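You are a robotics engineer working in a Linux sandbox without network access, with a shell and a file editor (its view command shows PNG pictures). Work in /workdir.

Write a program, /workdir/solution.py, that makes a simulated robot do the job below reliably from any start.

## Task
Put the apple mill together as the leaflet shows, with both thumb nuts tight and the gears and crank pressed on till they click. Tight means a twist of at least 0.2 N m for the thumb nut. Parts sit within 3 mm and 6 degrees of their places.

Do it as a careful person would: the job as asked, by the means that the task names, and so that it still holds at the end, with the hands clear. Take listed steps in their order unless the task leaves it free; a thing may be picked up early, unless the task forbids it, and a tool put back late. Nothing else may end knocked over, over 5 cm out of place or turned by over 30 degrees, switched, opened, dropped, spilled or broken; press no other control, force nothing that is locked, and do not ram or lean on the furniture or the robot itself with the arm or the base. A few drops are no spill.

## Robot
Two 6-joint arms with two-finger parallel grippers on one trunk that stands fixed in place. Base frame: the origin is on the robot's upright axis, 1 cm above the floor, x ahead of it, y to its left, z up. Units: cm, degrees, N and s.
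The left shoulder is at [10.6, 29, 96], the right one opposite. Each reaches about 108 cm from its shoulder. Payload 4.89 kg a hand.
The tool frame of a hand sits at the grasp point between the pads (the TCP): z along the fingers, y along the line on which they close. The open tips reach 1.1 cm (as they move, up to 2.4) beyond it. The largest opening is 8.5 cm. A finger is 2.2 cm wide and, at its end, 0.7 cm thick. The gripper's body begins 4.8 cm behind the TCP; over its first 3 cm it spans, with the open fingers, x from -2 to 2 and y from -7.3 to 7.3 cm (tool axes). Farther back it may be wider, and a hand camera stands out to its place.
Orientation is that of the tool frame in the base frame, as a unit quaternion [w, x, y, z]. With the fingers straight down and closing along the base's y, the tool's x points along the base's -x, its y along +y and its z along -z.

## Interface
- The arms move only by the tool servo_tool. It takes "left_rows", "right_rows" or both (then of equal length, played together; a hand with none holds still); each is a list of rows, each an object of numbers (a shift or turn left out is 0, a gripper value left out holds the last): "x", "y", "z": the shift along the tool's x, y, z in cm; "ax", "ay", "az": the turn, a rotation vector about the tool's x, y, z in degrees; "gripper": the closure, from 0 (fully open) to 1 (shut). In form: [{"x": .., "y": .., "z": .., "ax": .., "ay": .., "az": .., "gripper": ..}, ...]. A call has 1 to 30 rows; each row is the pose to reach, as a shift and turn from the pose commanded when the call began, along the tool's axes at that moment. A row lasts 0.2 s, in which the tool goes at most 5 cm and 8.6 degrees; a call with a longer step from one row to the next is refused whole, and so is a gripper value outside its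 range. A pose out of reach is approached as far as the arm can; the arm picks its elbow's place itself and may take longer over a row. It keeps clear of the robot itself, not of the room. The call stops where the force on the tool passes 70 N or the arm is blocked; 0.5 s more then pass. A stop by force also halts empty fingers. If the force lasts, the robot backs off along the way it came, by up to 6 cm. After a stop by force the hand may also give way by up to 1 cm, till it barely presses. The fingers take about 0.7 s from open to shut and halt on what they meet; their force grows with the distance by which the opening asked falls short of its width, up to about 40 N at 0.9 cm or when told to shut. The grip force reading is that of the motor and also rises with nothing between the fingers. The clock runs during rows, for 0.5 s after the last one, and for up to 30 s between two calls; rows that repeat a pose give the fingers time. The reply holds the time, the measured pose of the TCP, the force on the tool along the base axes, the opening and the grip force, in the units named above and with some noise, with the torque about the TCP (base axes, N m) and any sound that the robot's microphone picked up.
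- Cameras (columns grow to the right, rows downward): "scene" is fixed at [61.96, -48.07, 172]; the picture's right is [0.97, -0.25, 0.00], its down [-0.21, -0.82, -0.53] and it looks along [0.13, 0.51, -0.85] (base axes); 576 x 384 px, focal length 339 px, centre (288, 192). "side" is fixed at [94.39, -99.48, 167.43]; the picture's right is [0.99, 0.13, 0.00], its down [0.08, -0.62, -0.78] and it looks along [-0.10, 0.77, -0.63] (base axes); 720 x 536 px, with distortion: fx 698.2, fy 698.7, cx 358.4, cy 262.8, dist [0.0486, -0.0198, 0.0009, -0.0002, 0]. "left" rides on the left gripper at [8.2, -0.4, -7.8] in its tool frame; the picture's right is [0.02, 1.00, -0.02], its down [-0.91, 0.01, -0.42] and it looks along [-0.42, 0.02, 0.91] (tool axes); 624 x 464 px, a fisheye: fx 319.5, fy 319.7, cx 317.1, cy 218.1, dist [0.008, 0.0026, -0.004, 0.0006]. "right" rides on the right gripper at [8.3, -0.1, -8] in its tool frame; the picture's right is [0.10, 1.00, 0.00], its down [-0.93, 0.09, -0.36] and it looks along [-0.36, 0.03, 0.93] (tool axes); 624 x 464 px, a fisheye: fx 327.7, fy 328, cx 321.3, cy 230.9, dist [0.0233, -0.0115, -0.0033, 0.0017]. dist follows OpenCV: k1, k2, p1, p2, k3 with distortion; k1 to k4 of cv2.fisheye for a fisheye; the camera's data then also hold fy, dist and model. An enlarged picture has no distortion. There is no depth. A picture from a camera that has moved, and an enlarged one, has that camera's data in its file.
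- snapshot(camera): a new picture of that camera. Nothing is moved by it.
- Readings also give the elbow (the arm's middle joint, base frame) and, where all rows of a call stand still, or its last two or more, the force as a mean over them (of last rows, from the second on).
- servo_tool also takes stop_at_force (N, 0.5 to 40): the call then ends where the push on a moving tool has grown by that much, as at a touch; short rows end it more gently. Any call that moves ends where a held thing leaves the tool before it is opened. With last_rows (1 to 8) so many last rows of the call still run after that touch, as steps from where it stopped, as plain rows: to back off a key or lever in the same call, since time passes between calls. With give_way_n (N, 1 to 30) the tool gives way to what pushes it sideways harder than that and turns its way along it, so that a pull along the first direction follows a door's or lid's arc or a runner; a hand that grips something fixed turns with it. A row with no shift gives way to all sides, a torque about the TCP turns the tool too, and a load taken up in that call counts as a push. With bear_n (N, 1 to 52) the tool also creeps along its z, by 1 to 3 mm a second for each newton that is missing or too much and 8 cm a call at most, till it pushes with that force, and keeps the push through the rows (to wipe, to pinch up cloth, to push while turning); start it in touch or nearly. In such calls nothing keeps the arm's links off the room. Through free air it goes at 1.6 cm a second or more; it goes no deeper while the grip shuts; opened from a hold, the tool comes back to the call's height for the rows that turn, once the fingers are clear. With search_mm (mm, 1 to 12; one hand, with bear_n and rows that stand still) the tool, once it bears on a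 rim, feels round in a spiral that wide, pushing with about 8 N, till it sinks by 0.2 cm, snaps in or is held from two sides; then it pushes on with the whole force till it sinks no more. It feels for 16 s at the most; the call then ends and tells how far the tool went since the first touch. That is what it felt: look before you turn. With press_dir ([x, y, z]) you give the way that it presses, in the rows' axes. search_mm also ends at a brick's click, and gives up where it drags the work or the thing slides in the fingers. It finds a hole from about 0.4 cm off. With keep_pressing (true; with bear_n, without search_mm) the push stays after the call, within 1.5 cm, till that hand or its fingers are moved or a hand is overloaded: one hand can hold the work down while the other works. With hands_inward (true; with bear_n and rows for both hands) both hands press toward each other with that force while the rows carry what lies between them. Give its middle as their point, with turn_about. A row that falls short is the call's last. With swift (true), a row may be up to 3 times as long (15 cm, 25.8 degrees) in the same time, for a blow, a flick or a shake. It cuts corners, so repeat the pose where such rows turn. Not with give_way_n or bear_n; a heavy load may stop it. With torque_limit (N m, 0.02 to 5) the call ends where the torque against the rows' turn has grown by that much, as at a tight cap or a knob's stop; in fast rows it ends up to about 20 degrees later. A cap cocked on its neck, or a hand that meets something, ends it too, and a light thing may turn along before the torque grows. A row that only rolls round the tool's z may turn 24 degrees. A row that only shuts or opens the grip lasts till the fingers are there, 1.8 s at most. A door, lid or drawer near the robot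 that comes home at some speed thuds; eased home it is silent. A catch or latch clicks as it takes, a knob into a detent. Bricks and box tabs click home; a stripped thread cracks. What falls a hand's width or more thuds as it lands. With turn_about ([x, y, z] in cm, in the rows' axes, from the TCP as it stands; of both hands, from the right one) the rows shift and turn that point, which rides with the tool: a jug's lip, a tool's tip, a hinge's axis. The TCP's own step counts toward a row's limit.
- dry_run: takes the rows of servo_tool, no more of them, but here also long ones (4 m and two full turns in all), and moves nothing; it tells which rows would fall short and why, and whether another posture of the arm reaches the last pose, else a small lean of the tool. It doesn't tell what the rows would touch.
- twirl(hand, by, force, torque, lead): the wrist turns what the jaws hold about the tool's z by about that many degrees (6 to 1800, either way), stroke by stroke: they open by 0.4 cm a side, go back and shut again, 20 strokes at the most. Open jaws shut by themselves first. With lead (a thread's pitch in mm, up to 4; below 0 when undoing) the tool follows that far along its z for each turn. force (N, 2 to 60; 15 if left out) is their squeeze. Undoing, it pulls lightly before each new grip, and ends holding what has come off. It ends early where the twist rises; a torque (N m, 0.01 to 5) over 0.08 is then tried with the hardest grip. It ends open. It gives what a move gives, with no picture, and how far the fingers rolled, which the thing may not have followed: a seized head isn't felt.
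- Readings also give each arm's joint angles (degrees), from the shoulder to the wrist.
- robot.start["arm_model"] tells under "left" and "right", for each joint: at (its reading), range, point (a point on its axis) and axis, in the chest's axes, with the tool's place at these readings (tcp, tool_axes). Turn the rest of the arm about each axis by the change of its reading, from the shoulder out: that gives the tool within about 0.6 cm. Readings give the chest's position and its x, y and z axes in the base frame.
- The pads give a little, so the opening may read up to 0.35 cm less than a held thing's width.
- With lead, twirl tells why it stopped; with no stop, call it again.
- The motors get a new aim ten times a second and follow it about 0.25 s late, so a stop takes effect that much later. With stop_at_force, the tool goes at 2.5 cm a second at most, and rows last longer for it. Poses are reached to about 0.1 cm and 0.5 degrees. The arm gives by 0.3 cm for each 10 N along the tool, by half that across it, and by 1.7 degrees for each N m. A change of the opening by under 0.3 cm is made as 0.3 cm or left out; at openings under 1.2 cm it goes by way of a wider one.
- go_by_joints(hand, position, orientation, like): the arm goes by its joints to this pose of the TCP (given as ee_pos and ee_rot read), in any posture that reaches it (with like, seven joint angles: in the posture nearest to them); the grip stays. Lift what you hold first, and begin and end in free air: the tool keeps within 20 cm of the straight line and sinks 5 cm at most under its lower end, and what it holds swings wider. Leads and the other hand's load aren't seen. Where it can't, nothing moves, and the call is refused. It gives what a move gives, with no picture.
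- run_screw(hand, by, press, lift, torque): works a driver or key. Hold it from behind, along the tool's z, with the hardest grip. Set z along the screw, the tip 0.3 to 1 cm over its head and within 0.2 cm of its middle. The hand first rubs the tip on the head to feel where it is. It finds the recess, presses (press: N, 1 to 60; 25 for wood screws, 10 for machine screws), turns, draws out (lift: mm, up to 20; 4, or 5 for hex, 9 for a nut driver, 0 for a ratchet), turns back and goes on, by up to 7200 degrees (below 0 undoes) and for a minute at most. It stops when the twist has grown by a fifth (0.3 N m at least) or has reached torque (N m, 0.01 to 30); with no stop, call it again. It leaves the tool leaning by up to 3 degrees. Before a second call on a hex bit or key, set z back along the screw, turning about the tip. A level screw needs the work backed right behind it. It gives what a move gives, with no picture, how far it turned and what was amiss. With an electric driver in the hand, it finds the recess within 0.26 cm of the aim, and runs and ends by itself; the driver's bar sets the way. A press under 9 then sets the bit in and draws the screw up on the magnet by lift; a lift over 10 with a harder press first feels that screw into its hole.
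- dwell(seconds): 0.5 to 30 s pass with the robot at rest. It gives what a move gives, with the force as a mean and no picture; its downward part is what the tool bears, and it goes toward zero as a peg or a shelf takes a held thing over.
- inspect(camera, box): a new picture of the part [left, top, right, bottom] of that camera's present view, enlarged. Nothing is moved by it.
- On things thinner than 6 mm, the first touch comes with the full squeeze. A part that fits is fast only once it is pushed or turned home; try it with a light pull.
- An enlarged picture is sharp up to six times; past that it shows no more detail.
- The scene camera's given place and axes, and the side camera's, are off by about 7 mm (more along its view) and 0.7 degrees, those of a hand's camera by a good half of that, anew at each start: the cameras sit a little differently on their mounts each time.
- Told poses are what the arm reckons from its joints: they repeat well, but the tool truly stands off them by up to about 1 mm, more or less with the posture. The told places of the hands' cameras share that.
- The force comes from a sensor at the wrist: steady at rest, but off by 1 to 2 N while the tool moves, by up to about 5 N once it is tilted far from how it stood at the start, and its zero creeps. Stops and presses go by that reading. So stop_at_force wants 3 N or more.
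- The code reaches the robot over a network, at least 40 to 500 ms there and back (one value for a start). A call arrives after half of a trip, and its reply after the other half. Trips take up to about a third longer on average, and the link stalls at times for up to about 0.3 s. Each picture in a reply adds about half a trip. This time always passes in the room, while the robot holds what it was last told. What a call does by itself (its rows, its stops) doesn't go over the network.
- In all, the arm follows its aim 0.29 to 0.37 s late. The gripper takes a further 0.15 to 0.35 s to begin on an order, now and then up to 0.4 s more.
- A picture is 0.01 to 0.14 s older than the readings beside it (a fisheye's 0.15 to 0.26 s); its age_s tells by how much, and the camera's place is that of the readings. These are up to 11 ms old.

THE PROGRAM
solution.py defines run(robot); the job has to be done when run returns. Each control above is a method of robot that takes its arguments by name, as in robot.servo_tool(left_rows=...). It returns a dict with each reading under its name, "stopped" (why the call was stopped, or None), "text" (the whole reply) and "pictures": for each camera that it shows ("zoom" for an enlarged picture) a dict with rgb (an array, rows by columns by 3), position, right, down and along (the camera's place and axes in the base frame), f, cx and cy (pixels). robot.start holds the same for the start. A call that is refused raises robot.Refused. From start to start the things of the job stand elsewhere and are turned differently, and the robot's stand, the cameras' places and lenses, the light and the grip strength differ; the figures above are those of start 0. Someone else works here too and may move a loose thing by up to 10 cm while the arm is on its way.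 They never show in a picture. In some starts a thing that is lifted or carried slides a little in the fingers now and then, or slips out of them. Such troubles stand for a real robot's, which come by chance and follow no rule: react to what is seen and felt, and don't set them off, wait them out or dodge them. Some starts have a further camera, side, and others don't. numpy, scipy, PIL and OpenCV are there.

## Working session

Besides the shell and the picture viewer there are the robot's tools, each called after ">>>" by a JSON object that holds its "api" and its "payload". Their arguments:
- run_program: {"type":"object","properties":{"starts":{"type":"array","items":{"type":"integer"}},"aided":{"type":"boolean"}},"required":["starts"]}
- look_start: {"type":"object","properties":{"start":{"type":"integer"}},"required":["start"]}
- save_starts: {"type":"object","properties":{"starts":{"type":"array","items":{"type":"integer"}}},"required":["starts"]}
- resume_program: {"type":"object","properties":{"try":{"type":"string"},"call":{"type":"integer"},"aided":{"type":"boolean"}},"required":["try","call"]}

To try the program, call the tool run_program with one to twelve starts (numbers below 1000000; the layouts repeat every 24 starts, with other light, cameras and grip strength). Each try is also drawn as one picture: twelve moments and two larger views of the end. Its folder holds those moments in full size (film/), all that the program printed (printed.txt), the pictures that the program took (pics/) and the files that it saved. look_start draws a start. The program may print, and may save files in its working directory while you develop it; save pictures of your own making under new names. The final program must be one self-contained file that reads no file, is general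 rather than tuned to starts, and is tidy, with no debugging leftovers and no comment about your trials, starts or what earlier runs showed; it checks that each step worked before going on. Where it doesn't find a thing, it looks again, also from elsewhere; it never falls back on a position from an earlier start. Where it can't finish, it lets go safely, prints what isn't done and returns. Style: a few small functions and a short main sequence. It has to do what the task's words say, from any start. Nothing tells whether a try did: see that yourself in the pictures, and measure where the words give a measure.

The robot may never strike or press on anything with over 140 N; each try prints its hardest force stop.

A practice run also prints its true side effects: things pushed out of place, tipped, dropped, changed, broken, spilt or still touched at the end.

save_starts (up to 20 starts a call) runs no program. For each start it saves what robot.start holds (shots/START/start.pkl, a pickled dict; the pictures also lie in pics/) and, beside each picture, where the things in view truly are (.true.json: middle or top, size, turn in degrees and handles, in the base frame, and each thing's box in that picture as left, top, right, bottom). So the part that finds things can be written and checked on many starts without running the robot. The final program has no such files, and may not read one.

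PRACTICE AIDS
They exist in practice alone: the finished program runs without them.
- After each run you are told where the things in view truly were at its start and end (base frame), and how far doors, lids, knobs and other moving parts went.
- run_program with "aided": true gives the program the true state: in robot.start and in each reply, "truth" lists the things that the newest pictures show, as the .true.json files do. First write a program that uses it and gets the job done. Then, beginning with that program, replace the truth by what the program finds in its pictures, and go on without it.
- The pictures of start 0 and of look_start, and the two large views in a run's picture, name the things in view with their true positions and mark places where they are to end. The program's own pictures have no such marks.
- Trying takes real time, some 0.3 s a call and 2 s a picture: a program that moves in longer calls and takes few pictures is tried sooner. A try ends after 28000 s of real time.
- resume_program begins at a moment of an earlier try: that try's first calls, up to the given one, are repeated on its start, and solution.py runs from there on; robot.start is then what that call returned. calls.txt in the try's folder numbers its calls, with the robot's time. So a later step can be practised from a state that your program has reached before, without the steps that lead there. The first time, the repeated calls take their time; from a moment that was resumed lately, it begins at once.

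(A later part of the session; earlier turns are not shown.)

View /tmp/m168.png

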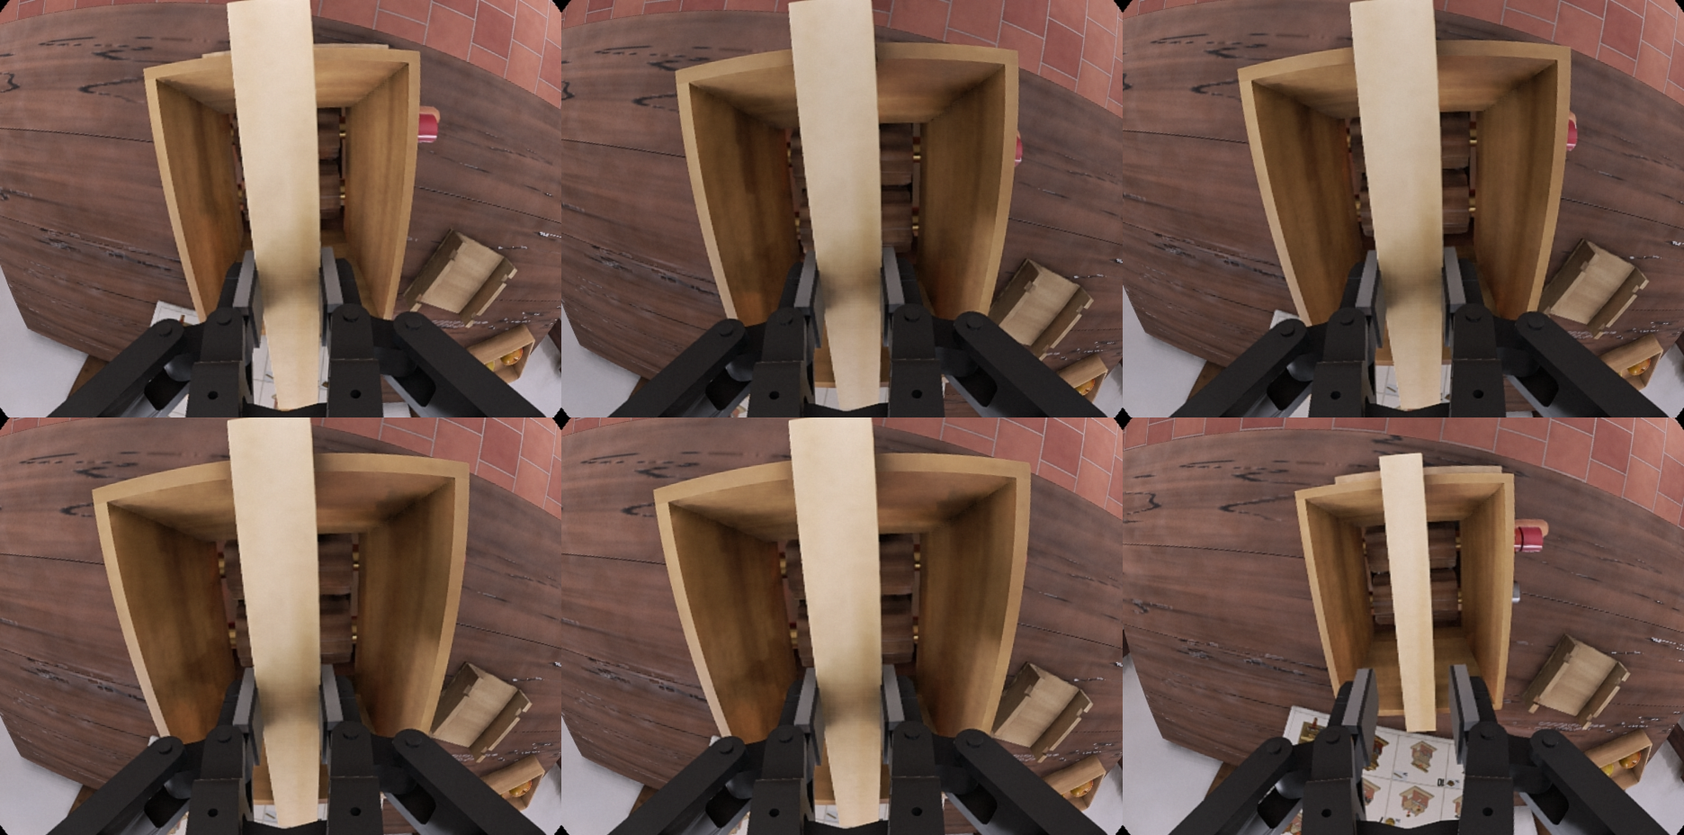

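View /tmp/m172.png

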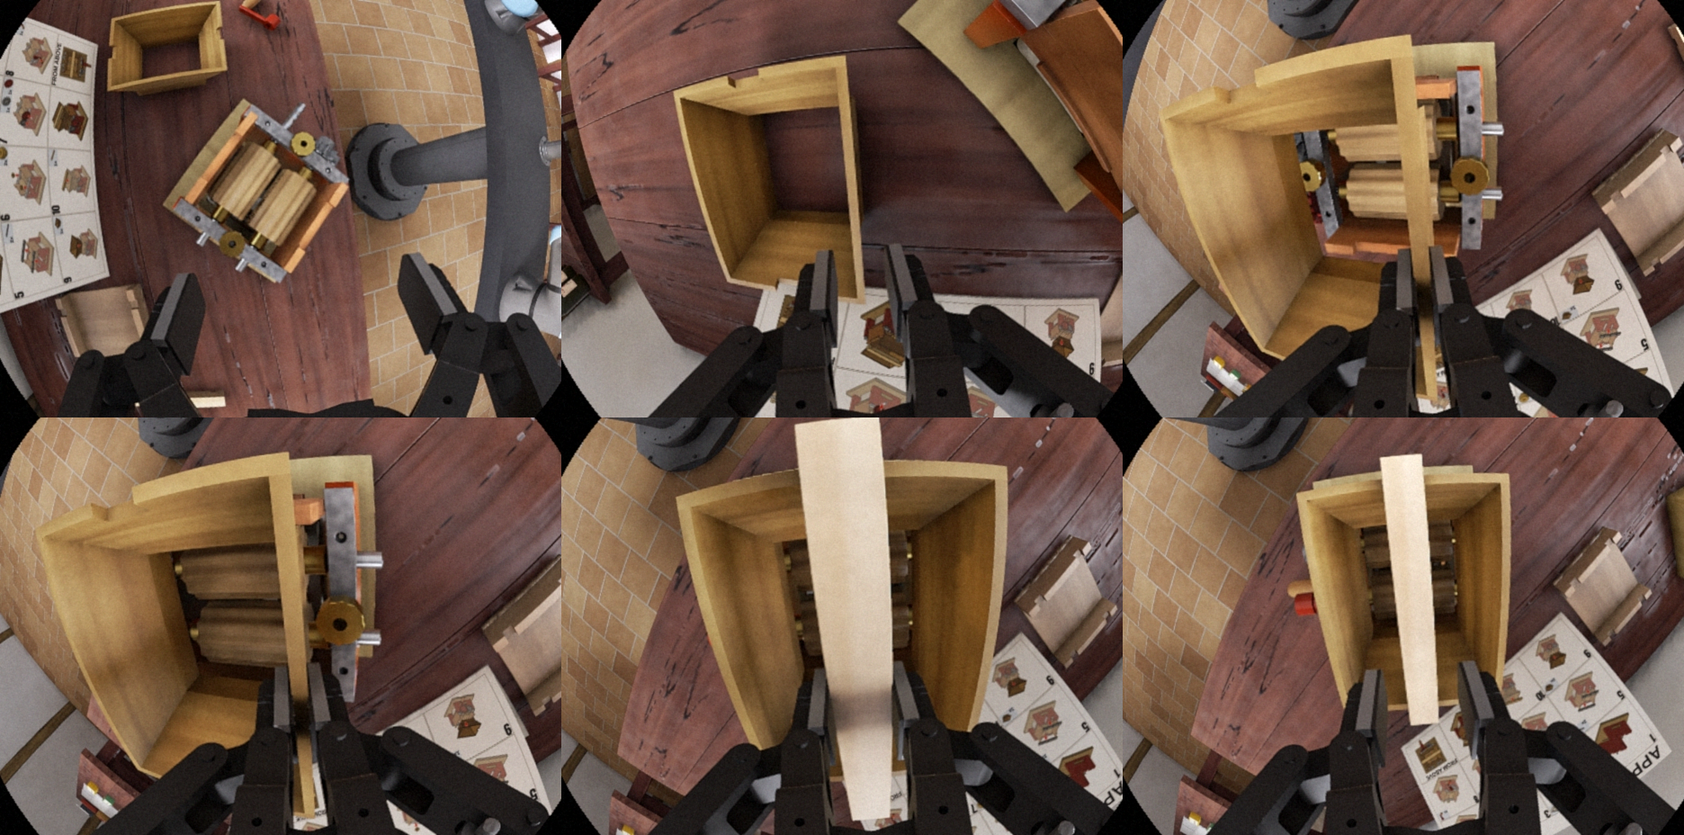

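```bash
cd /workdir; cp solution.py dev/solution_045.py; rm -rf dev/src_045; cp -r src dev/src_045; cat dev/lg.sh; cat build.py; cat src/head.py; f=$(ls shots/*/pics/*.true.json shots/*/*.true.json 2>/dev/null | head -1); head -c 500 $f; echo; sed -n 1,140p src/g_bench.py
```

```text
#!/bin/bash
# lg.sh run : compact log
f=$(ls -d /workdir/runs/$1*/log.txt | head -1)
grep -v -e "> stopped" -e " shot " $f | sed -e 's/the force on the tool changed by as much as was asked.*/TOUCH/' -e 's/ (\(left\|right\) hand)//' -e "s/{'stop_at_force': \([0-9.]*\)}/sf\1/" -e 's/  */ /g' -e 's/\[ /[/g' -e 's/ \]/]/g' -e 's/-0\.\([] ]\)/0\1/g' -e 's/\([[ -]\)0\./\1./g' | cut -c1-${2:-220}
import sys,glob,re
# build.py [extra files...]: debug build; build.py final: the tidy one
final=sys.argv[1:]==['final']
state=''
for a in sys.argv[1:]:
    if ':' in a:
        import pickle,base64
        run,call=a.split(':');sys.argv.remove(a)
        st=pickle.load(open(glob.glob(f'runs/{run}*/states.pkl')[0],'rb'))['states'][int(call)]
        state=f"import base64\nSTATE = pickle.loads(base64.b64decode({base64.b64encode(pickle.dumps(st))!r})); CALLS[0] = {call}\n"
files=['src/head.py']+([] if final else ['dev/dbg.py'])+sorted(glob.glob('src/?_*.py'))+([] if final else sys.argv[1:])
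parts=[open(f).read().strip('\n') for f in files]
text='\n\n\n'.join(parts)+'\n'+state
if final: text=''.join(l for l in text.splitlines(True) if not l.rstrip().endswith('#dbg'))
compile(text,'solution.py','exec');open('solution.py','w').write(text);print(len(text.splitlines()),'lines')
"""Puts the apple mill together in the order of its leaflet.

The hand cameras find the parts, by fitting a model of each to the edges in their pictures. The frame is slid to
where both arms can work on it. Each part is then taken, measured in the fingers, lined up by sight, led in by
touch and checked. After a mishap the table is looked over again and the step is tried anew.

Units are cm, degrees and N; a pose is a 4 x 4 matrix.
"""

import copy
import itertools
import math
import re
from collections import namedtuple
from contextlib import suppress
from functools import cached_property, lru_cache
from operator import itemgetter

import cv2
import numpy as np
from scipy import ndimage
from scipy.sparse import csgraph, csr_matrix
from scipy.spatial import ConvexHull
from scipy.spatial.transform import Rotation
from scipy.stats import trim_mean
{"time_s": 0.0, "things": [{"name": "mill frame", "centre": [82.0, 11.0, 80.1], "size": [22.0, 21.5, 14.3], "yaw": -84.0, "tilt": 0, "foot_top_z": [73.0, 87.3], "box": [11, 229, 177, 400]}, {"name": "pulp dish", "centre": [72.5, 29.6, 75.3], "size": [11.5, 9.5, 4.5], "yaw": 100.0, "tilt": 0, "foot_top_z": [73.0, 77.5], "box": [132, 211, 236, 300]}, {"name": "long roller", "centre": [91.0, 36.8, 77.0], "size": [5.3, 5.3, 22.8], "yaw": -7.0, "tilt": 90, "foot_top_z": [73.9, 80.1], "box": [203, 340
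# ---------------------------------------------------------------- the bench: what is where, and how to get there

class Thing:
    """`seat` is its pose on the frame once it is fitted; `held` is its pose in the tool that has it by `grip`."""

    def __init__(self, kind, pose):
        self.kind, self.shape, self.pose = kind, kind.shape, pose
        self.seat = self.grip = self.held = None

    def has_fallen(self):
        return all(((self.pose @ self.kind.alike)[:, 2, :3] @ T[2, :3]).max() < 0.8 for T in self.kind.stances)


# Tool poses of the right arm, mirrored for the left: x, y, and turns about z, x and y.
SURVEY = [shift(x, y, 109) @ turn("z", a) @ turn("x", b) @ turn("y", c) @ DOWN for x, y, a, b, c in (
    (80, -30, -100, -15, 25), (78, -72, -90, 0, 15), (66, -60, 10, 25, -10), (70, -44, 130, 10, -10),
    (80, -46, 90, 10, 30), (74, -6, 90, -15, 25), (68, -20, -10, -20, -10))]
VIEWPOINTS = (shift(), shift(-7, -4, 1), shift(-4, 3, 2))
PARKED = shift(40, -68, 113) @ turn("z", -45) @ DOWN
PARKED_JOINTS = posture("right", PARKED)
WORKSPACE = np.array([(42, -94), (132, 94)])
STOCK = (FRAME, HOPPER, GUARD, DISH, ROLLER, REST, BOARD, CRANK, LARGE_GEAR, SMALL_GEAR, BAR, NUT, CRATE)
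MOVABLE = (HOPPER, GUARD, DISH, BOARD, CRANK, LARGE_GEAR, SMALL_GEAR, BAR, NUT)
LOOKALIKES = {FRAME: [turn("z", 180)], NUT: [shift(z=2) @ DOWN], GUARD: [shift(z=2.2) @ DOWN]}


def is_seen(kind, found):
    """Whether a fit is good enough; many edges of the dish and the gears show only faintly."""
    return found.score > (0.34 if kind in (DISH, *GEARS) else 0.41)


def overlooks(thing):
    """Tool poses high above the table from which the camera sees where a thing was, from all sides."""
    place = shift(*apply(thing.pose, thing.shape.middle)[:2], 84)
    return [place @ T @ turn("x", 22) @ DOWN @ shift(-8, 0, -28) for T in turns("z", 4)]


def raised(side, T, level):
    """The pose lifted to a level, and drawn toward the shoulder as far as that needs."""
    inward = unit((mirrored(side, shift(*SHOULDER))[:3, 3] - T[:3, 3]) * (1, 1, 0))
    poses = [shift(*(inward * pull + UP * max(0, level - T[2, 3]))) @ T for pull in range(0, 30, 2)]
    return next((U for U in poses if posture(side, U)[2] > 14), None)


class Bench:
    """The arms and the things on the table; nothing is put down in the `reserved` shapes.

    `handled` is the part that a hand went for last, and `lost` are the things that went from where they were."""

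    def __init__(self, robot):
        self.arms = [Arm(robot, side) for side in HANDS]
        self.things, self.lost, self.reserved, self.viewpoints = [], [], [], itertools.cycle(VIEWPOINTS)
        self.table = self.tabletop = self.frame = self.handled = None

    def all(self, kind):
        return [thing for thing in self.things if thing.kind is kind]

    def fitted(self):
        return [thing for thing in self.things if thing.seat is not None]

    def loose(self):
        """The parts that may be moved out of the way."""
        return [thing for thing in self.things if thing.kind in MOVABLE and thing.seat is None]

    def imagine(self, gone, added=()):
        bench = copy.copy(self)
        bench.things = [thing for thing in self.things if thing not in gone] + list(added)
        return bench

    def besides(self, *things):
        return [(thing.shape, thing.pose) for thing in self.things if thing not in things]

    def other(self, arm):
        return self.arms[arm is self.arms[0]]

    def put(self, thing, T):
        """Notes a thing's new pose; the frame and the fitted parts go along with each other."""
        thing.pose = T
        if thing.seat is not None:
            self.frame.pose = T @ inv(thing.seat)
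        for part in self.fitted():
            part.pose = self.frame.pose @ part.seat

    def room(self, arm, T, opening, part=None, held=None, enough=1.0, alone=False):
        """The least gap round the arm with its tool at T, about to take a part or holding it.

        If it works alone, the other arm counts as parked."""
        q, fingers, other = posture(arm.side, T), jaws(round(opening, 1)), self.other(arm)
        if np.isnan(q).any() or apply(T, fingers.corners)[:, 2].min() < self.table + 0.1:
            return -1.0
        balls, radii = arm_balls(arm.side, q)
        if (balls[WRIST, 0] - radii[WRIST]).min() < TRUNK_FRONT:
            return -1.0
        shapes = [(fingers, T), (arm.housing, T)] + ([] if held is None else [(part.shape, T @ held)])
        gaps = [enough, (balls[:, 2] - radii).min() - self.table - 1]
        gaps += [apply(P, shape.corners)[:, 2].min() - self.table for shape, P in shapes[1:]]
        there = mirrored(other.side, PARKED) if alone else other.pose
        for shape, P in self.besides(part) + [(jaws(round(other.opening, 1)), there), (other.housing, there)]:
            gaps += [gap(*moving, shape, P, enough) for moving in shapes]
            gaps.append(shape.closest(apply(inv(P), balls[LOWER_ARM]), enough + 5.5) - 5.5)
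            if min(gaps) < -0.3:
                return -1.0
        their, sizes = arm_balls(other.side, PARKED_JOINTS if alone else other.joints)
        gaps.append((norm(balls[:, None] - their, axis=2) - radii[:, None] - sizes).min() - 2)
        return min(gaps + [shape.closest(apply(inv(P), their), enough + 8) - 8 for shape, P in shapes])

    def inland(self, points):
        """The shifts that would bring the points well inside the table's edge."""
        local, most = apply(inv(self.tabletop), points)[..., :2], TABLE.shape.corners[:, :2].max(0) - 14
        return (np.clip(local, -most, most) - local) @ self.tabletop[:2, :2].T

    def route(self, arm, goal, opening):
        """The lowest way to the goal that keeps well clear of everything, and above where loose parts may be put.

        A load is drawn away from the table's edge as it rises, or back along the tool from under an overhang."""
        load, start = arm.load, arm.aim
        is_loose = load and self.room(arm, start, opening, load, load.held) >= 1
        rises = [shift(*self.inland(load.pose[:3, 3])) @ start, start] if is_loose else [start]
        lowest = apply(load.held, load.shape.corners) if load else jaws(0).corners
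        floor = self.table + 10 + max(-(lowest @ T[2, :3]).min() for T in (start, goal))
        levels, backed = np.arange(floor, self.table + 48, 4), shift(*-16 * start[:2, 2]) @ start
        for margin, level, rise in [*itertools.product((2.5, 0.8), levels, rises), *((0.4, level, backed) for level in levels)]:
            a, b = raised(arm.side, rise, level), raised(arm.side, goal, level)
            if a is None or b is None:
                continue
            across = sweep(arm.side, posture(arm.side, a), posture(arm.side, b))
            legs = straight(start, a, 2) + straight(b, goal, 2)
            needs = [min(norm((T - end)[:axes, 3]) for end in (start, goal))
                     for poses, axes in ((across, 3), (legs, 2)) for T in poses]
            if all(self.room(arm, T, opening, load, load and load.held, 2.6) > min(margin, 0.35 * need - 0.3)
                   for T, need in zip(across + legs, needs)):
                return straight(start, a) + [a] + across + straight(b, goal) + [goal] * 2
        raise Trouble(f"there is no free way for the {arm.side} arm")

    def travel(self, arm, goal, opening=None):
        if not arm.follow(self.route(arm, goal, max(arm.opening, opening or 0)), opening):
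            raise Trouble(f"the {arm.side} arm was {arm.stopped}")

    def park(self, arm):
        goal = mirrored(arm.side, PARKED)
```

```bash
cd /workdir; ls runs/040_start13; for d in runs/03[0-9]_* runs/04[0-3]_*; do f=$(ls $d/log*.txt 2>/dev/null | head -1); [ -n "$f" ] && grep -q "off centre" $f && { echo "== $d"; grep -E "plan (hopper|finger guard).*direct|seated (hopper|finger)|off centre" $f | tail -8 | cut -c1-90; }; done | tail -150
```

```text
calls.txt
film
film.png
pics
printed.txt
solution.py
 1720 plan hopper left 0.6 direct [73.36 23.42 87.66] tool z [-0.03 -0.28 -0.96] [-0.05  0
 1786    seated hopper 0.77 [-0.02  0.02 -0.08 -0.46  0.02 -0.05]
 1786 plan finger guard left 0.0 direct [73.37 23.67 95.01] tool z [-0.  0. -1.] [-0.   -0
 1845     off centre [-0.26  0.02]
 1851     off centre [-0.01  0.07]
 1855     off centre [-0.02  0.  ]
 1860    seated finger guard 0.87 [-0.   -0.01  0.09  0.09  0.28  0.02]
== runs/036_start124
  666 plan hopper left 0.6 direct [60.   57.   73.45] tool z [ 0.07 -0.27 -0.96] [ 0.26  0
 1713 plan hopper left 0.6 direct [74.56 20.73 87.99] tool z [-0.26 -0.1  -0.96] [-0.16 -0
 1756    seated hopper 0.76 [ 0.07  0.01 -0.03 -0.17 -0.14 -0.14]
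 1756 plan finger guard left 0.0 direct [74.5  20.44 95.14] tool z [ 0.  0. -1.] [-0.  0. 
 1789     off centre [-0.09 -0.  ]
 1792     off centre [ 0.02 -0.04]
 1792     off centre [ 0.02 -0.04]
 1797    seated finger guard 0.9 [-0.02 -0.02  0.12  0.1   0.45  0.02]
== runs/036_start125
  279 plan hopper right 0.6 direct [ 87.   -63.    73.44] tool z [-0.02 -0.28 -0.96] [-0. 
 2139 plan hopper right 0.8 direct [ 75.41 -14.31  87.87] tool z [ 0.18  0.27 -0.95] [ 0.2
 2202    seated hopper 0.74 [-0.05  0.07 -0.04 -0.68 -0.    0.19]
 2202 plan finger guard left 0.9 direct [ 75.55 -14.17  95.19] tool z [ 0.28  0.2  -0.94] 
 2255     off centre [-0.08  0.23]
 2260     off centre [-0.01  0.04]
 2260     off centre [-0.01  0.04]
 2265    seated finger guard 0.87 [-0.05  0.01  0.06  0.18  0.4   0.03]
== runs/037_start126
 1360 plan hopper right 0.8 direct [ 90.   -57.    73.25] tool z [ 0.27  0.18 -0.94] [ 0.2
 1722 plan hopper right 0.9 direct [71.28 -5.04 87.72] tool z [-0.09 -0.31 -0.95] [ 0.27  
 1774    seated hopper 0.79 [ 0.03  0.01 -0.04 -0.48 -0.42  0.02]
 1774 plan finger guard left 0.0 direct [71.23 -4.97 94.99] tool z [ 0.  0. -1.] [ 0.   -0
 1901     off centre [-0.07  0.09]
 1904     off centre [-0.06  0.02]
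 1907     off centre [0.   0.01]
 1912    seated finger guard 0.92 [-0.08  0.02  0.1   0.06  0.85 -0.03]
== runs/037_start127
 1607 plan hopper left 2.0 direct [ 77.92 -20.68  89.44] tool z [ 0.41 -0.15 -0.9 ] [ 0.43
 1655    seated hopper 0.75 [ 0.04  0.08 -0.04 -0.   -0.12 -0.14]
 1655 plan finger guard left 2.1 direct [ 77.91 -20.86  96.63] tool z [ 0.11  0.49 -0.87] 
 1765     off centre [0.35 0.16]
 1772     off centre [0.15 0.14]
 1777     off centre [0.09 0.04]
 1786    seated finger guard 0.86 [ 0.06 -0.04  0.1   0.1  -0.2  -0.04]
== runs/037_start128
  638 plan hopper right 1.4 direct [99.   -3.   74.18] tool z [ 0.24 -0.36 -0.9 ] [ 0.38  
 1818 plan hopper right 1.4 direct [70.12 -0.69 88.65] tool z [ 0.38  0.21 -0.9 ] [ 0.28  
 1878    seated hopper 0.79 [-0.03 -0.04 -0.02 -0.32 -0.04  0.11]
 1878 plan finger guard left 0.0 direct [69.98 -0.76 95.91] tool z [-0.  0. -1.] [-0.   -0
 1938     off centre [-0.32 -0.14]
 1943     off centre [-0.    0.01]
 1943     off centre [-0.    0.01]
 1948    seated finger guard 0.95 [-0.06 -0.04  0.1   0.12  0.44 -0.03]
== runs/037_start130
 2352 plan hopper left 0.6 direct [73.02  6.19 89.37] tool z [ 0.24 -0.14 -0.96] [-0.01 -0
 2396    seated hopper 0.79 [-0.    0.06 -0.04 -0.29 -0.07 -0.24]
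 2396 plan finger guard left 0.2 direct [73.05  6.04 96.68] tool z [ 0.  0. -1.] [-0.  0. 
 2489 plan finger guard left 0.2 direct [73.05  6.04 96.68] tool z [ 0.14  0.1  -0.98] [ 0
 2543     off centre [ 0.03 -0.03]
 2543     off centre [ 0.03 -0.03]
 2543     off centre [ 0.03 -0.03]
 2547    seated finger guard 0.88 [ 0.03  0.04  0.11 -0.1   0.6  -0.01]
== runs/037_start131
 2238 plan hopper right 0.6 direct [75.19 -0.9  87.64] tool z [ 0.23 -0.16 -0.96] [ 0.14  
 2292    seated hopper 0.76 [ 0.03 -0.01  0.    0.11  0.09  0.21]
 2292 plan finger guard left 0.0 direct [75.13 -0.97 94.84] tool z [-0. -0. -1.] [-0.  0. 
 2399 plan finger guard left 0.0 direct [75.13 -0.97 94.84] tool z [ 0.  0. -1.] [-0.  0. 
 2455     off centre [-0.07  0.03]
 2457     off centre [ 0.04 -0.01]
 2457     off centre [ 0.04 -0.01]
 2461    seated finger guard 0.94 [ 0.02 -0.02  0.07  0.08 -0.38 -0.18]
== runs/037_start146
 1288 plan hopper right 2.1 direct [ 75.   -60.    74.12] tool z [ 0.27  0.34 -0.9 ] [ 0.2
 1721 plan hopper right 0.6 direct [ 79.67 -19.    88.63] tool z [ 0.1   0.26 -0.96] [ 0. 
 1768    seated hopper 0.77 [ 0.   -0.06 -0.08 -0.24 -0.05  0.11]
 1768 plan finger guard left 2.5 direct [ 79.68 -18.81  95.92] tool z [ 0.49 -0.08 -0.87] 
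 1828     off centre [ 0.05 -0.02]
 1828     off centre [ 0.05 -0.02]
 1828     off centre [ 0.05 -0.02]
 1831    seated finger guard 0.82 [-0.05 -0.01  0.21  0.15 -0.32 -0.01]
== runs/039_start144
 1584 plan hopper right 0.6 direct [ 78.   -36.    72.99] tool z [ 0.14  0.24 -0.96] [-0.1
 1853 plan hopper right 0.6 direct [71.76  6.73 87.52] tool z [-0.17  0.22 -0.96] [-0.08  
 2192    seated hopper 0.82 [ 0.05  0.   -0.06 -0.76  0.16  0.01]
 2192 plan finger guard left 0.0 direct [71.62  7.06 94.74] tool z [-0.  0. -1.] [-0.   -0
 2265     off centre [-0.04  0.28]
 2271     off centre [-0.01  0.01]
 2271     off centre [-0.01  0.01]
 2276    seated finger guard 0.89 [-0.    0.    0.09 -0.17  0.56 -0.03]
== runs/039_start145
  306 plan hopper right 3.3 direct [102.   -75.    73.87] tool z [ 0.34  0.41 -0.85] [ 0.5
 1451 plan hopper right 1.7 direct [ 73.78 -12.22  88.4 ] tool z [ 0.43 -0.02 -0.9 ] [ 0.4
 1503    seated hopper 0.79 [ 0.06  0.07  0.01 -0.18 -0.19 -0.06]
 1503 plan finger guard left 0.2 direct [ 73.84 -12.29  95.62] tool z [ 0.1   0.14 -0.98] 
 1543     off centre [-0.02  0.13]
 1546     off centre [-0.02 -0.01]
 1546     off centre [-0.02 -0.01]
 1551    seated finger guard 0.9 [ 0.04  0.02  0.08 -0.1   0.42  0.01]
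== runs/039_start147
 1574    seated hopper 0.78 [-0.04 -0.1  -0.02 -0.13  0.04 -0.14]
 1574 plan finger guard left 0.0 direct [73.25 24.1  94.83] tool z [ 0.  0. -1.] [-0. -0. 
 1719 plan finger guard left 2.6 direct [60.   60.   73.16] tool z [ 0.11 -0.63 -0.77] [-0
 1771 plan finger guard left 0.0 direct [73.25 24.1  94.83] tool z [-0.  0. -1.] [-0. -0. 
 1829     off centre [-0.13  0.08]
 1835     off centre [0.02 0.05]
 1835     off centre [0.02 0.05]
 1841    seated finger guard 0.91 [ 0.03 -0.02  0.06 -0.06 -0.5   0.01]
== runs/039_start149
 1082 plan hopper right 0.6 direct [ 84.   -60.    73.41] tool z [-0.15 -0.26 -0.95] [ 0.1
 1723 plan hopper right 0.6 direct [ 72.38 -10.53  87.98] tool z [ 0.12 -0.26 -0.96] [ 0.1
 1777    seated hopper 0.74 [ 0.06  0.07 -0.06 -0.33 -0.17 -0.24]
 1777 plan finger guard left 0.4 direct [ 72.5  -10.49  95.22] tool z [-0.14 -0.1  -0.98] 
 1841     off centre [ 0.05 -0.1 ]
 1845     off centre [-0.   -0.02]
 1845     off centre [-0.   -0.02]
 1851    seated finger guard 0.93 [ 0.06 -0.01  0.07  0.15 -0.9  -0.11]
== runs/039_start150
 1828 plan hopper right 0.8 direct [ 90.   -57.    73.22] tool z [ 0.27  0.18 -0.95] [ 0.2
 2295 plan hopper right 0.8 direct [69.46 -4.54 87.75] tool z [ 0.12 -0.25 -0.96] [ 0.07  
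 2354    seated hopper 0.82 [ 0.04  0.05 -0.06 -0.43  0.04  0.12]
 2354 plan finger guard left 0.0 direct [69.48 -4.49 95.06] tool z [ 0.  0. -1.] [-0.   -0
 2402     off centre [0.04 0.01]
 2402     off centre [0.04 0.01]
 2402     off centre [0.04 0.01]
 2409    seated finger guard 0.93 [ 0.01  0.    0.09  0.05  0.56 -0.09]
== runs/042_start36
 1311 plan finger guard left 0.0 direct [69.   60.   73.87] tool z [ 0. -0. -1.] [ 0.  0. 
 1331 plan hopper left 0.6 direct [76.25 21.64 88.3 ] tool z [ 0.2  -0.2  -0.96] [ 0.16  0
 1366    seated hopper 0.7 [ 0.04  0.04 -0.01 -0.28 -0.16  0.1 ]
 1366 plan finger guard left 0.0 direct [76.32 21.61 95.59] tool z [-0. -0. -1.] [-0. -0. 
 1469     off centre [0.07 0.16]
 1472     off centre [-0.02  0.05]
 1472     off centre [-0.02  0.05]
 1477    seated finger guard 0.86 [ 0.01  0.02  0.1  -0.07  0.65 -0.01]
== runs/042_start39
 1347 plan finger guard left 0.0 direct [69.   57.   74.85] tool z [ 0. -0. -1.] [ 0.  0. 
 1371 plan hopper right 0.6 direct [70.9   7.54 89.33] tool z [-0.01  0.28 -0.96] [-0.03  
 1408    seated hopper 0.81 [-0.06  0.12  0.06 -0.54 -0.02 -0.45]
 1408 plan finger guard left 0.0 direct [70.98  7.6  96.61] tool z [-0. -0. -1.] [ 0.   -0
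 1456     off centre [-0.21  0.16]
 1459     off centre [-0.11  0.04]
 1463     off centre [ 0.08 -0.07]
 1468    seated finger guard 0.93 [-0.03 -0.01  0.07 -0.01  0.51 -0.1 ]
== runs/042_start40
 1596 plan finger guard left 0.0 direct [72.   51.   74.78] tool z [-0.  0. -1.] [ 0.  0. 
 1621 plan hopper right 0.6 direct [66.81  0.73 89.34] tool z [ 0.08  0.27 -0.96] [ 0.03  
 1662    seated hopper 0.81 [ 0.03  0.1   0.01 -0.27  0.17  0.24]
 1662 plan finger guard left 0.0 direct [66.82  0.89 96.51] tool z [-0. -0. -1.] [-0. -0. 
 1745     off centre [-0.01  0.05]
 1745     off centre [-0.01  0.05]
 1745     off centre [-0.01  0.05]
 1752    seated finger guard 0.94 [ 0.03  0.    0.05 -0.02  0.38 -0.24]
```

```bash
cd /workdir; cat > solution.py <<'EOF'
def run(robot):
    s = robot.start
    print({k: s[k] for k in s if k.startswith("left_") and "joint" not in k and "elbow" not in k}, s.get("stopped"))
EOF
```

```text
(no output)
```

>>> {"api": "resume_program", "payload": {"try": "045_start168", "call": 470, "aided": true}}

```text
start 168: the program ran to its end; ended at 1514 s after 0 calls; force stops 0; side effects: ac guard is still touched; picture: runs/046_start168/film.png
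truly, at the start (base frame, cm): mill frame middle [82.0, 11.0, 80.1], turned -84.0 degrees; pulp dish middle [72.5, 29.6, 75.3], turned 100.0 degrees; long roller middle [91.0, 36.8, 77.0], turned -7.0 degrees; short roller middle [82.2, 39.0, 77.0], turned -7.0 degrees; scraper board middle [63.9, 40.7, 77.4], turned -68.0 degrees; bearing bar middle [87.6, -20.6, 73.6], turned 5.0 degrees; scraper board middle [63.4, 48.4, 77.4], turned -61.0 degrees; bearing bar middle [82.4, -30.9, 73.6], turned -130.0 degrees; hopper middle [88.5, -8.5, 77.3], turned -179.0 degrees; finger guard middle [67.0, 57.9, 74.1], turned 174.0 degrees; large gear middle [66.5, -18.3, 74.4], turned 68.0 degrees; small gear middle [64.6, 1.3, 74.4], turned 30.0 degrees; crank middle [109.4, -26.3, 74.2], turned -128.0 degrees; thumb nut middle [61.9, 21.4, 74.0], turned -86.0 degrees; thumb nut middle [70.4, -34.7, 74.0], turned 68.0 degrees
truly, at the end (base frame, cm): mill frame middle [72.9, 5.7, 80.1], turned -160.0 degrees; pulp dish middle [73.4, 4.6, 76.7], turned 20.0 degrees; long roller middle [70.1, 5.1, 84.5], turned -160.0 degrees; short roller middle [75.8, 6.0, 84.5], turned -160.0 degrees; scraper board middle [67.1, 2.3, 85.4], turned -160.0 degrees; bearing bar middle [70.9, 11.3, 85.8], turned 20.0 degrees; scraper board middle [79.5, 6.8, 85.4], turned -160.0 degrees; bearing bar middle [75.8, -2.1, 85.8], turned -160.0 degrees; hopper middle [73.3, 4.6, 91.8], turned -160.0 degrees; finger guard middle [73.3, 4.6, 97.5], turned -160.0 degrees; large gear middle [67.4, 12.5, 84.5], turned -160.0 degrees; small gear middle [72.7, 14.5, 84.5], turned -160.0 degrees; crank middle [65.8, 16.6, 81.5], turned -160.0 degrees; thumb nut middle [70.9, 11.2, 87.4], turned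 -10.0 degrees; thumb nut middle [75.7, -2.2, 87.4], turned 163.0 degrees; roller rest middle [86.8, 39.0, 75.1], turned -7.0 degrees
{'left_ee_pos': [73.36, 4.59, 99.34], 'left_ee_rot': [0.002, -0.175, 0.984, -0.003], 'left_contact_force': [-0.4, 0.8, -0.5], 'left_torque': [-0.12, -0.06, -0.02], 'left_gripper_width': 2.41, 'left_gripper_force': 52.3} None
```

>>> {"api": "resume_program", "payload": {"try": "045_start168", "call": 473, "aided": true}}

```text
start 168: the program ran to its end; ended at 1537 s after 0 calls; force stops 0; side effects: ac guard is still touched; picture: runs/047_start168/film.png
truly, at the start (base frame, cm): mill frame middle [82.0, 11.0, 80.1], turned -84.0 degrees; pulp dish middle [72.5, 29.6, 75.3], turned 100.0 degrees; long roller middle [91.0, 36.8, 77.0], turned -7.0 degrees; short roller middle [82.2, 39.0, 77.0], turned -7.0 degrees; scraper board middle [63.9, 40.7, 77.4], turned -68.0 degrees; bearing bar middle [87.6, -20.6, 73.6], turned 5.0 degrees; scraper board middle [63.4, 48.4, 77.4], turned -61.0 degrees; bearing bar middle [82.4, -30.9, 73.6], turned -130.0 degrees; hopper middle [88.5, -8.5, 77.3], turned -179.0 degrees; finger guard middle [67.0, 57.9, 74.1], turned 174.0 degrees; large gear middle [66.5, -18.3, 74.4], turned 68.0 degrees; small gear middle [64.6, 1.3, 74.4], turned 30.0 degrees; crank middle [109.4, -26.3, 74.2], turned -128.0 degrees; thumb nut middle [61.9, 21.4, 74.0], turned -86.0 degrees; thumb nut middle [70.4, -34.7, 74.0], turned 68.0 degrees
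truly, at the end (base frame, cm): mill frame middle [72.9, 5.7, 80.1], turned -160.0 degrees; pulp dish middle [73.4, 4.6, 76.7], turned 20.0 degrees; long roller middle [70.0, 5.1, 84.5], turned -160.0 degrees; short roller middle [75.8, 6.0, 84.5], turned -160.0 degrees; scraper board middle [67.1, 2.3, 85.4], turned -160.0 degrees; bearing bar middle [70.9, 11.3, 85.8], turned 20.0 degrees; scraper board middle [79.5, 6.7, 85.4], turned -160.0 degrees; bearing bar middle [75.8, -2.1, 85.8], turned -160.0 degrees; hopper middle [73.2, 4.4, 91.8], turned -160.0 degrees; finger guard middle [73.2, 4.4, 95.8], turned -160.0 degrees; crank middle [65.7, 16.5, 81.5], turned -160.0 degrees; thumb nut middle [75.7, -2.2, 87.4], turned 163.0 degrees; roller rest middle [86.8, 39.0, 75.1], turned -7.0 degrees
{'left_ee_pos': [73.27, 4.41, 97.65], 'left_ee_rot': [0.003, -0.173, 0.985, -0.001], 'left_contact_force': [1.0, 2.3, 7.4], 'left_mean force': [1.08, 2.29, 7.11], 'left_torque': [-0.03, 0.11, -0.18], 'left_gripper_width': 2.41, 'left_gripper_force': 51.9} None
```

>>> {"api": "resume_program", "payload": {"try": "045_start168", "call": 478, "aided": true}}

```text
start 168: the program ran to its end; ended at 1544 s after 0 calls; force stops 0; side effects: ac guard is still touched; picture: runs/048_start168/film.png
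truly, at the start (base frame, cm): mill frame middle [82.0, 11.0, 80.1], turned -84.0 degrees; pulp dish middle [72.5, 29.6, 75.3], turned 100.0 degrees; long roller middle [91.0, 36.8, 77.0], turned -7.0 degrees; short roller middle [82.2, 39.0, 77.0], turned -7.0 degrees; scraper board middle [63.9, 40.7, 77.4], turned -68.0 degrees; bearing bar middle [87.6, -20.6, 73.6], turned 5.0 degrees; scraper board middle [63.4, 48.4, 77.4], turned -61.0 degrees; bearing bar middle [82.4, -30.9, 73.6], turned -130.0 degrees; hopper middle [88.5, -8.5, 77.3], turned -179.0 degrees; finger guard middle [67.0, 57.9, 74.1], turned 174.0 degrees; large gear middle [66.5, -18.3, 74.4], turned 68.0 degrees; small gear middle [64.6, 1.3, 74.4], turned 30.0 degrees; crank middle [109.4, -26.3, 74.2], turned -128.0 degrees; thumb nut middle [61.9, 21.4, 74.0], turned -86.0 degrees; thumb nut middle [70.4, -34.7, 74.0], turned 68.0 degrees
truly, at the end (base frame, cm): mill frame middle [72.9, 5.7, 80.1], turned -160.0 degrees; pulp dish middle [73.4, 4.6, 76.7], turned 20.0 degrees; long roller middle [70.0, 5.1, 84.5], turned -160.0 degrees; short roller middle [75.8, 6.0, 84.5], turned -160.0 degrees; scraper board middle [67.0, 2.3, 85.4], turned -160.0 degrees; bearing bar middle [70.9, 11.3, 85.8], turned 20.0 degrees; scraper board middle [79.5, 6.7, 85.4], turned -160.0 degrees; bearing bar middle [75.8, -2.1, 85.8], turned -160.0 degrees; hopper middle [73.1, 4.5, 91.8], turned -160.0 degrees; finger guard middle [73.0, 4.5, 95.9], turned -160.0 degrees; crank middle [65.7, 16.5, 81.5], turned -160.0 degrees; thumb nut middle [75.7, -2.2, 87.4], turned 163.0 degrees; roller rest middle [86.8, 39.0, 75.1], turned -7.0 degrees
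{'left_ee_pos': [73.04, 4.51, 97.68], 'left_ee_rot': [0.003, -0.17, 0.985, -0.004], 'left_contact_force': [3.9, -0.1, 2.0], 'left_torque': [-0.04, -0.2, 0.18], 'left_gripper_width': 2.41, 'left_gripper_force': 51.6} None
```

```bash
cd /workdir; cp solution.py dev/probe.py; cp dev/solution_045.py solution.py; md5sum solution.py; sed -n 140,263p src/g_bench.py; grep -n "def feel" -A16 src/d_arm.py; cat dev/dbg.py
```

```text
cf32a112dd190a91c431b103d71a58c4  solution.py
        goal = mirrored(arm.side, PARKED)
        if self.table is None:
            arm.follow(sweep(arm.side, arm.joints, posture(arm.side, goal)))
        elif apart(arm.pose, goal)[0] > 2:
            self.travel(arm, goal)

    def measure(self, thing, views, sigma, coarse=True):
        found = fit(thing.shape, thing.pose, views, sigma, self.besides(thing), coarse)
        log('    fit', thing.kind.name, round(found.score, 2), found.count, numbers(inv(thing.pose) @ found.pose))  #dbg
        drawn(views, thing, found, self.besides(thing))  #dbg
        return found

    def confirm(self, thing, view, sigma):
        for wider in (1, 3):
            found = self.measure(thing, [view], wider * sigma)
            if is_seen(thing.kind, found):
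                return self.put(thing, found.pose)
        raise Trouble(f"the {thing.kind.name} is not where it was")

    def tour(self):
        """Pictures of the whole table from high above it, each time from somewhat different places."""
        views, aside = [], next(self.viewpoints)
        for arm in self.arms[::-1]:
            self.park(self.other(arm))
            for T in SURVEY:
                way = sweep(arm.side, arm.joints, posture("right", aside @ T))
                arm.follow(way + way[-1:] * 2, WIDEST)
                views.append(arm.look())
            for T in overlooks(self.handled) if self.handled else ():
                if strain(arm.side, T) < 1 and self.room(arm, T, WIDEST) >= 1:
                    self.travel(arm, T)
                    views.append(arm.look())
        return views

    def survey(self):
        """Looks over the table, and finds whatever is new or no longer where it was."""
        views = self.tour()
        if self.table is None:
            self.get_bearings(views)
        top = TopView(views, *WORKSPACE, self.table)
        self.forget_moved(views, [thing for thing in self.things if thing.seat is None and thing.kind is not LEAFLET])
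        self.look_for(FRAME, top)
        if not self.all(FRAME):
            raise Trouble("the frame is not to be seen")
        self.frame, claimed = self.all(FRAME)[0], 0
        self.put(self.frame, self.frame.pose)
        for kind in STOCK:
            for thing, view in itertools.product(self.things[claimed:], views):
                view.claim(thing.shape, thing.pose, self.besides(thing))
            claimed = len(self.things)
            self.look_for(kind, top)
        checkpoint(self, 'survey'); STATES[CALLS[0]].update(views=len(views), drops=[(t.kind.name, t.pose) for t in self.lost])  #dbg
        if self.handled and len(self.all(self.handled.kind)) < self.handled.kind.count:
            raise Trouble(f"the {self.handled.kind.name} is not to be seen")

    def get_bearings(self, views):
        corrections, points = calibrate(views)
        for arm in self.arms:
            arm.correction = corrections[arm.side]
        over = ((points[:, :2] > WORKSPACE[0]) & (points[:, :2] < WORKSPACE[1])).all(1) & (points[:, 2] > 40)
        self.table = commonest(points[over, 2], 0.12)
        self.tabletop = find_table(TopView(views, *WORKSPACE, self.table), points)
        self.things = [Thing(LEAFLET, T) for T in find_leaflet(views, points, self.table)]

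    def forget_moved(self, views, things):
        for thing in things:
            found = self.measure(thing, best_views(views, thing.shape, thing.pose), lying(thing.pose, 0.1, 1), False)
            if not is_seen(thing.kind, found) or thing is self.handled:
                self.lose(thing)

    def lose(self, thing):
        self.things.remove(thing)
        self.lost.append(thing)

    def candidates(self, kind, top, others):
        """Fits of the kind at the places where the top view suggests it, the likeliest first."""
        shape, fits = kind.shape, []

        def may_be(T):
            middle = apply(T, [shape.middle])
            return on_table(self.tabletop, middle, 0) and reach(middle) < 110 + shape.radius and is_free(shape, T, others)

        def fit_at(T, views):
            riders = [(part.shape, T @ part.seat) for part in self.fitted() if kind is FRAME]
            return fit(shape, T, views, lying(T, 0.3, 30 / shape.radius), others + riders)

        for number, stance in enumerate(kind.stances + kind.falls):
            for T in itertools.islice(filter(may_be, (T for _, T in top.match(kind, stance))), 4 + 2 * kind.count):
                views = best_views(top.views, shape, T)
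                found = max((fit_at(P, views) for P in T @ [np.eye(4), *LOOKALIKES.get(kind, ())]), key=evidence)
                fits.append((merit(found) * (1 if number < len(kind.stances) else 0.87), found))
        lost = [thing for thing in self.lost if thing.kind in (ROLLERS if kind is ROLLER else [kind])]
        if lost and lost[0].kind in PARTS:
            poses = [found.pose for _, found in sorted(fits, key=first)[-6:]]
            poses += [T for thing in lost for T in perches(kind, top, thing.pose, others)]
            fits += [(0.72 * merit(found), found) for T in poses for found in self.fit_askew(kind, T, top.views, others)]
        CANDS[kind.name] = sorted(fits, key=first, reverse=True)  #dbg
        return [found for _, found in sorted(fits, key=first, reverse=True) if found.count > 100]

    def fit_askew(self, kind, T, views, others):
        """Fits near that pose at which the part, at any tilt, rests on another thing, which it may also hide."""
        shape, views = kind.shape, best_views(views, kind.shape, T, 5)
        supports = others + [(thing.shape, thing.pose) for thing in self.lost if thing.kind is not kind or kind.count > 1]
        for share in (1.3, 1, 0.4):
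            found = fit(shape, T, views, np.repeat((0.4, 10), 3) * share, others)
            T = found.pose
            if found.score < 0.2 or found.count < 300:
                return
            if apply(T, shape.corners)[:, 2].min() > self.table - 0.3 and is_propped(shape, T, supports):
                yield found

    def look_for(self, kind, top):
        kinds = list(ROLLERS) if kind is ROLLER else [kind] * kind.count
        for thing in self.things:
            if thing.kind in kinds:
                kinds.remove(thing.kind)
        others, poses = self.besides(*self.fitted() * (kind is FRAME)), []
        for found in self.candidates(kind, top, others) if kinds else ():
            is_new = len(poses) < len(kinds) and is_free(kind.shape, found.pose, [(kind.shape, T) for T in poses])
            if is_seen(kind, found) and is_new and any(is_free(kind.shape, shift(z=z) @ found.pose, others) for z in (0, 1)):
                poses.append(found.pose)
                log('found', kind.name, round(found.score, 2), found.pose[:3, 3], round(heading(found.pose)), found.pose[2, :3])  #dbg
        finds = tell_rollers(top.views, kinds, poses, others) if kind is ROLLER else zip(kinds, poses)
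        self.things += [Thing(*find) for find in finds]
171:    def feel(self, direction):
172-        """Bears lightly in that direction and feels round for a way in."""
173-        self.call("servo_tool", **{self.side + "_rows": [{}] * 3}, bear_n=8, search_mm=3,
174-                  press_dir=(direction @ self.pose[:3, :3]).tolist())
175-        self.slide(self.pose)
176-
177-    def look(self):
178-        reply = self.robot.snapshot(camera=self.side)
179-        picture = reply["pictures"][self.side]
180-        self.mounts.append(numbers(inv(self.pose) @ camera_pose(picture)))
181-        self.mount = motion(trim_mean(self.mounts, 0.25))
182-        self.pose = camera_pose(picture) @ inv(self.mount)
183-        blind = jaws(round(self.opening, 1)), inv(self.mount @ self.correction)
184-        keep(self, picture, reply)  #dbg
185-        return View(picture, self.correction, [blind], self.side)
import time, pickle
np.set_printoptions(suppress=True, linewidth=200, precision=2)
LOG = open('log.txt', 'w')
T0 = time.time()
SHOTS = []
CALLS = [0]
def log(*a): print(f'{time.time() - T0:5.0f}', *a, file=LOG, flush=True)
def trace(arm, tool, aim, arguments):
    CALLS[0] += 1
    rows = arguments.get(arm.side + '_rows', [])
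    err = numbers(inv(aim) @ arm.pose) if aim is not None else ''
    extra = {k: v for k, v in arguments.items() if not k.endswith('_rows')}
    log(f'  #{CALLS[0]}', arm.side[0], tool if tool != 'servo_tool' else '', len(rows), extra or '', 'at', arm.pose[:3, 3], 'err', err, 'F', arm.force, 'M', re.search(arm.side + r'_torque: (.*)', arm.text)[1].replace(',', ''), 'w', arm.opening, arm.stopped or '')
    for l in arm.text.split('\n'):
        if l.strip() and not l.startswith(('left_', 'right_', 'clock', 'chest')) and 'joints allow' not in l: log('       >', l)
def keep(arm, picture, reply):
    CALLS[0] += 1
    SHOTS.append(dict(side=arm.side, pic=dict(picture, rgb=cv2.imencode('.png', np.asarray(picture['rgb']))[1]), pose=arm.pose, opening=arm.opening, correction=arm.correction, mount=arm.mount, truth=reply.get('truth'), call=CALLS[0]))
    log(f'  #{CALLS[0]}', arm.side[0], 'shot', len(SHOTS) - 1)
def dump(): pickle.dump(SHOTS, open('shots.pkl', 'wb'))
FITS = []
def drawn(views, thing, found, others): FITS.append(dict(shot=len(SHOTS) - 1, name=thing.kind.name, expected=thing.pose, pose=found.pose, score=found.score))
STATES = {}
def checkpoint(bench, tag):
    STATES[CALLS[0]] = dict(tag=tag, things=[(t.kind.name, t.pose, t.seat, (t.held, t.grip and t.kind.grips.index(t.grip))) for t in bench.things], table=bench.table, tabletop=bench.tabletop,
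        arms=[dict(mounts=a.mounts[:], correction=a.correction, aim=a.aim, load=a.load and bench.things.index(a.load)) for a in bench.arms])
    log('checkpoint', CALLS[0], tag)
def dump(): pickle.dump(SHOTS, open('shots.pkl', 'wb')); pickle.dump(dict(states=STATES, fits=FITS), open('states.pkl', 'wb'))
def kinds(): return {k.name: k for k in globals().values() if isinstance(k, Kind)}
def restore(bench, state):
    K = kinds(); bench.things = []
    for name, T, seat, grip in state['things']:
        t = Thing(K[name], T); t.seat = seat; bench.things.append(t)
        if isinstance(grip, tuple) and grip[1] is not None: t.held, t.grip = grip[0], t.kind.grips[grip[1]]
    bench.table, bench.tabletop, bench.frame = state['table'], state.get('tabletop', shift(84.2, 29, 73.15) @ turn('z', 14.9)), bench.all(FRAME)[0]
    for a, s in zip(bench.arms, state['arms']):
        a.mounts, a.correction, a.load = s['mounts'][:], s['correction'], None if s['load'] is None else bench.things[s['load']]
        a.mount = motion(trim_mean(a.mounts, 0.25))
STATE = None
class Proxy:
    def __init__(s, robot): s.robot = robot; s.start = robot.dwell(seconds=0.5); CALLS[0] += 1
    def __getattr__(s, name): return getattr(s.robot, name)
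def resumed(robot):
    b = Bench(Proxy(robot)); restore(b, STATE); return b
CANDS = {}

def logged(thing, views, found, others):
    log('    fit', thing.kind.name, round(found.score, 2), found.count, numbers(inv(thing.pose) @ found.pose)); drawn(views, thing, found, others); return found
```

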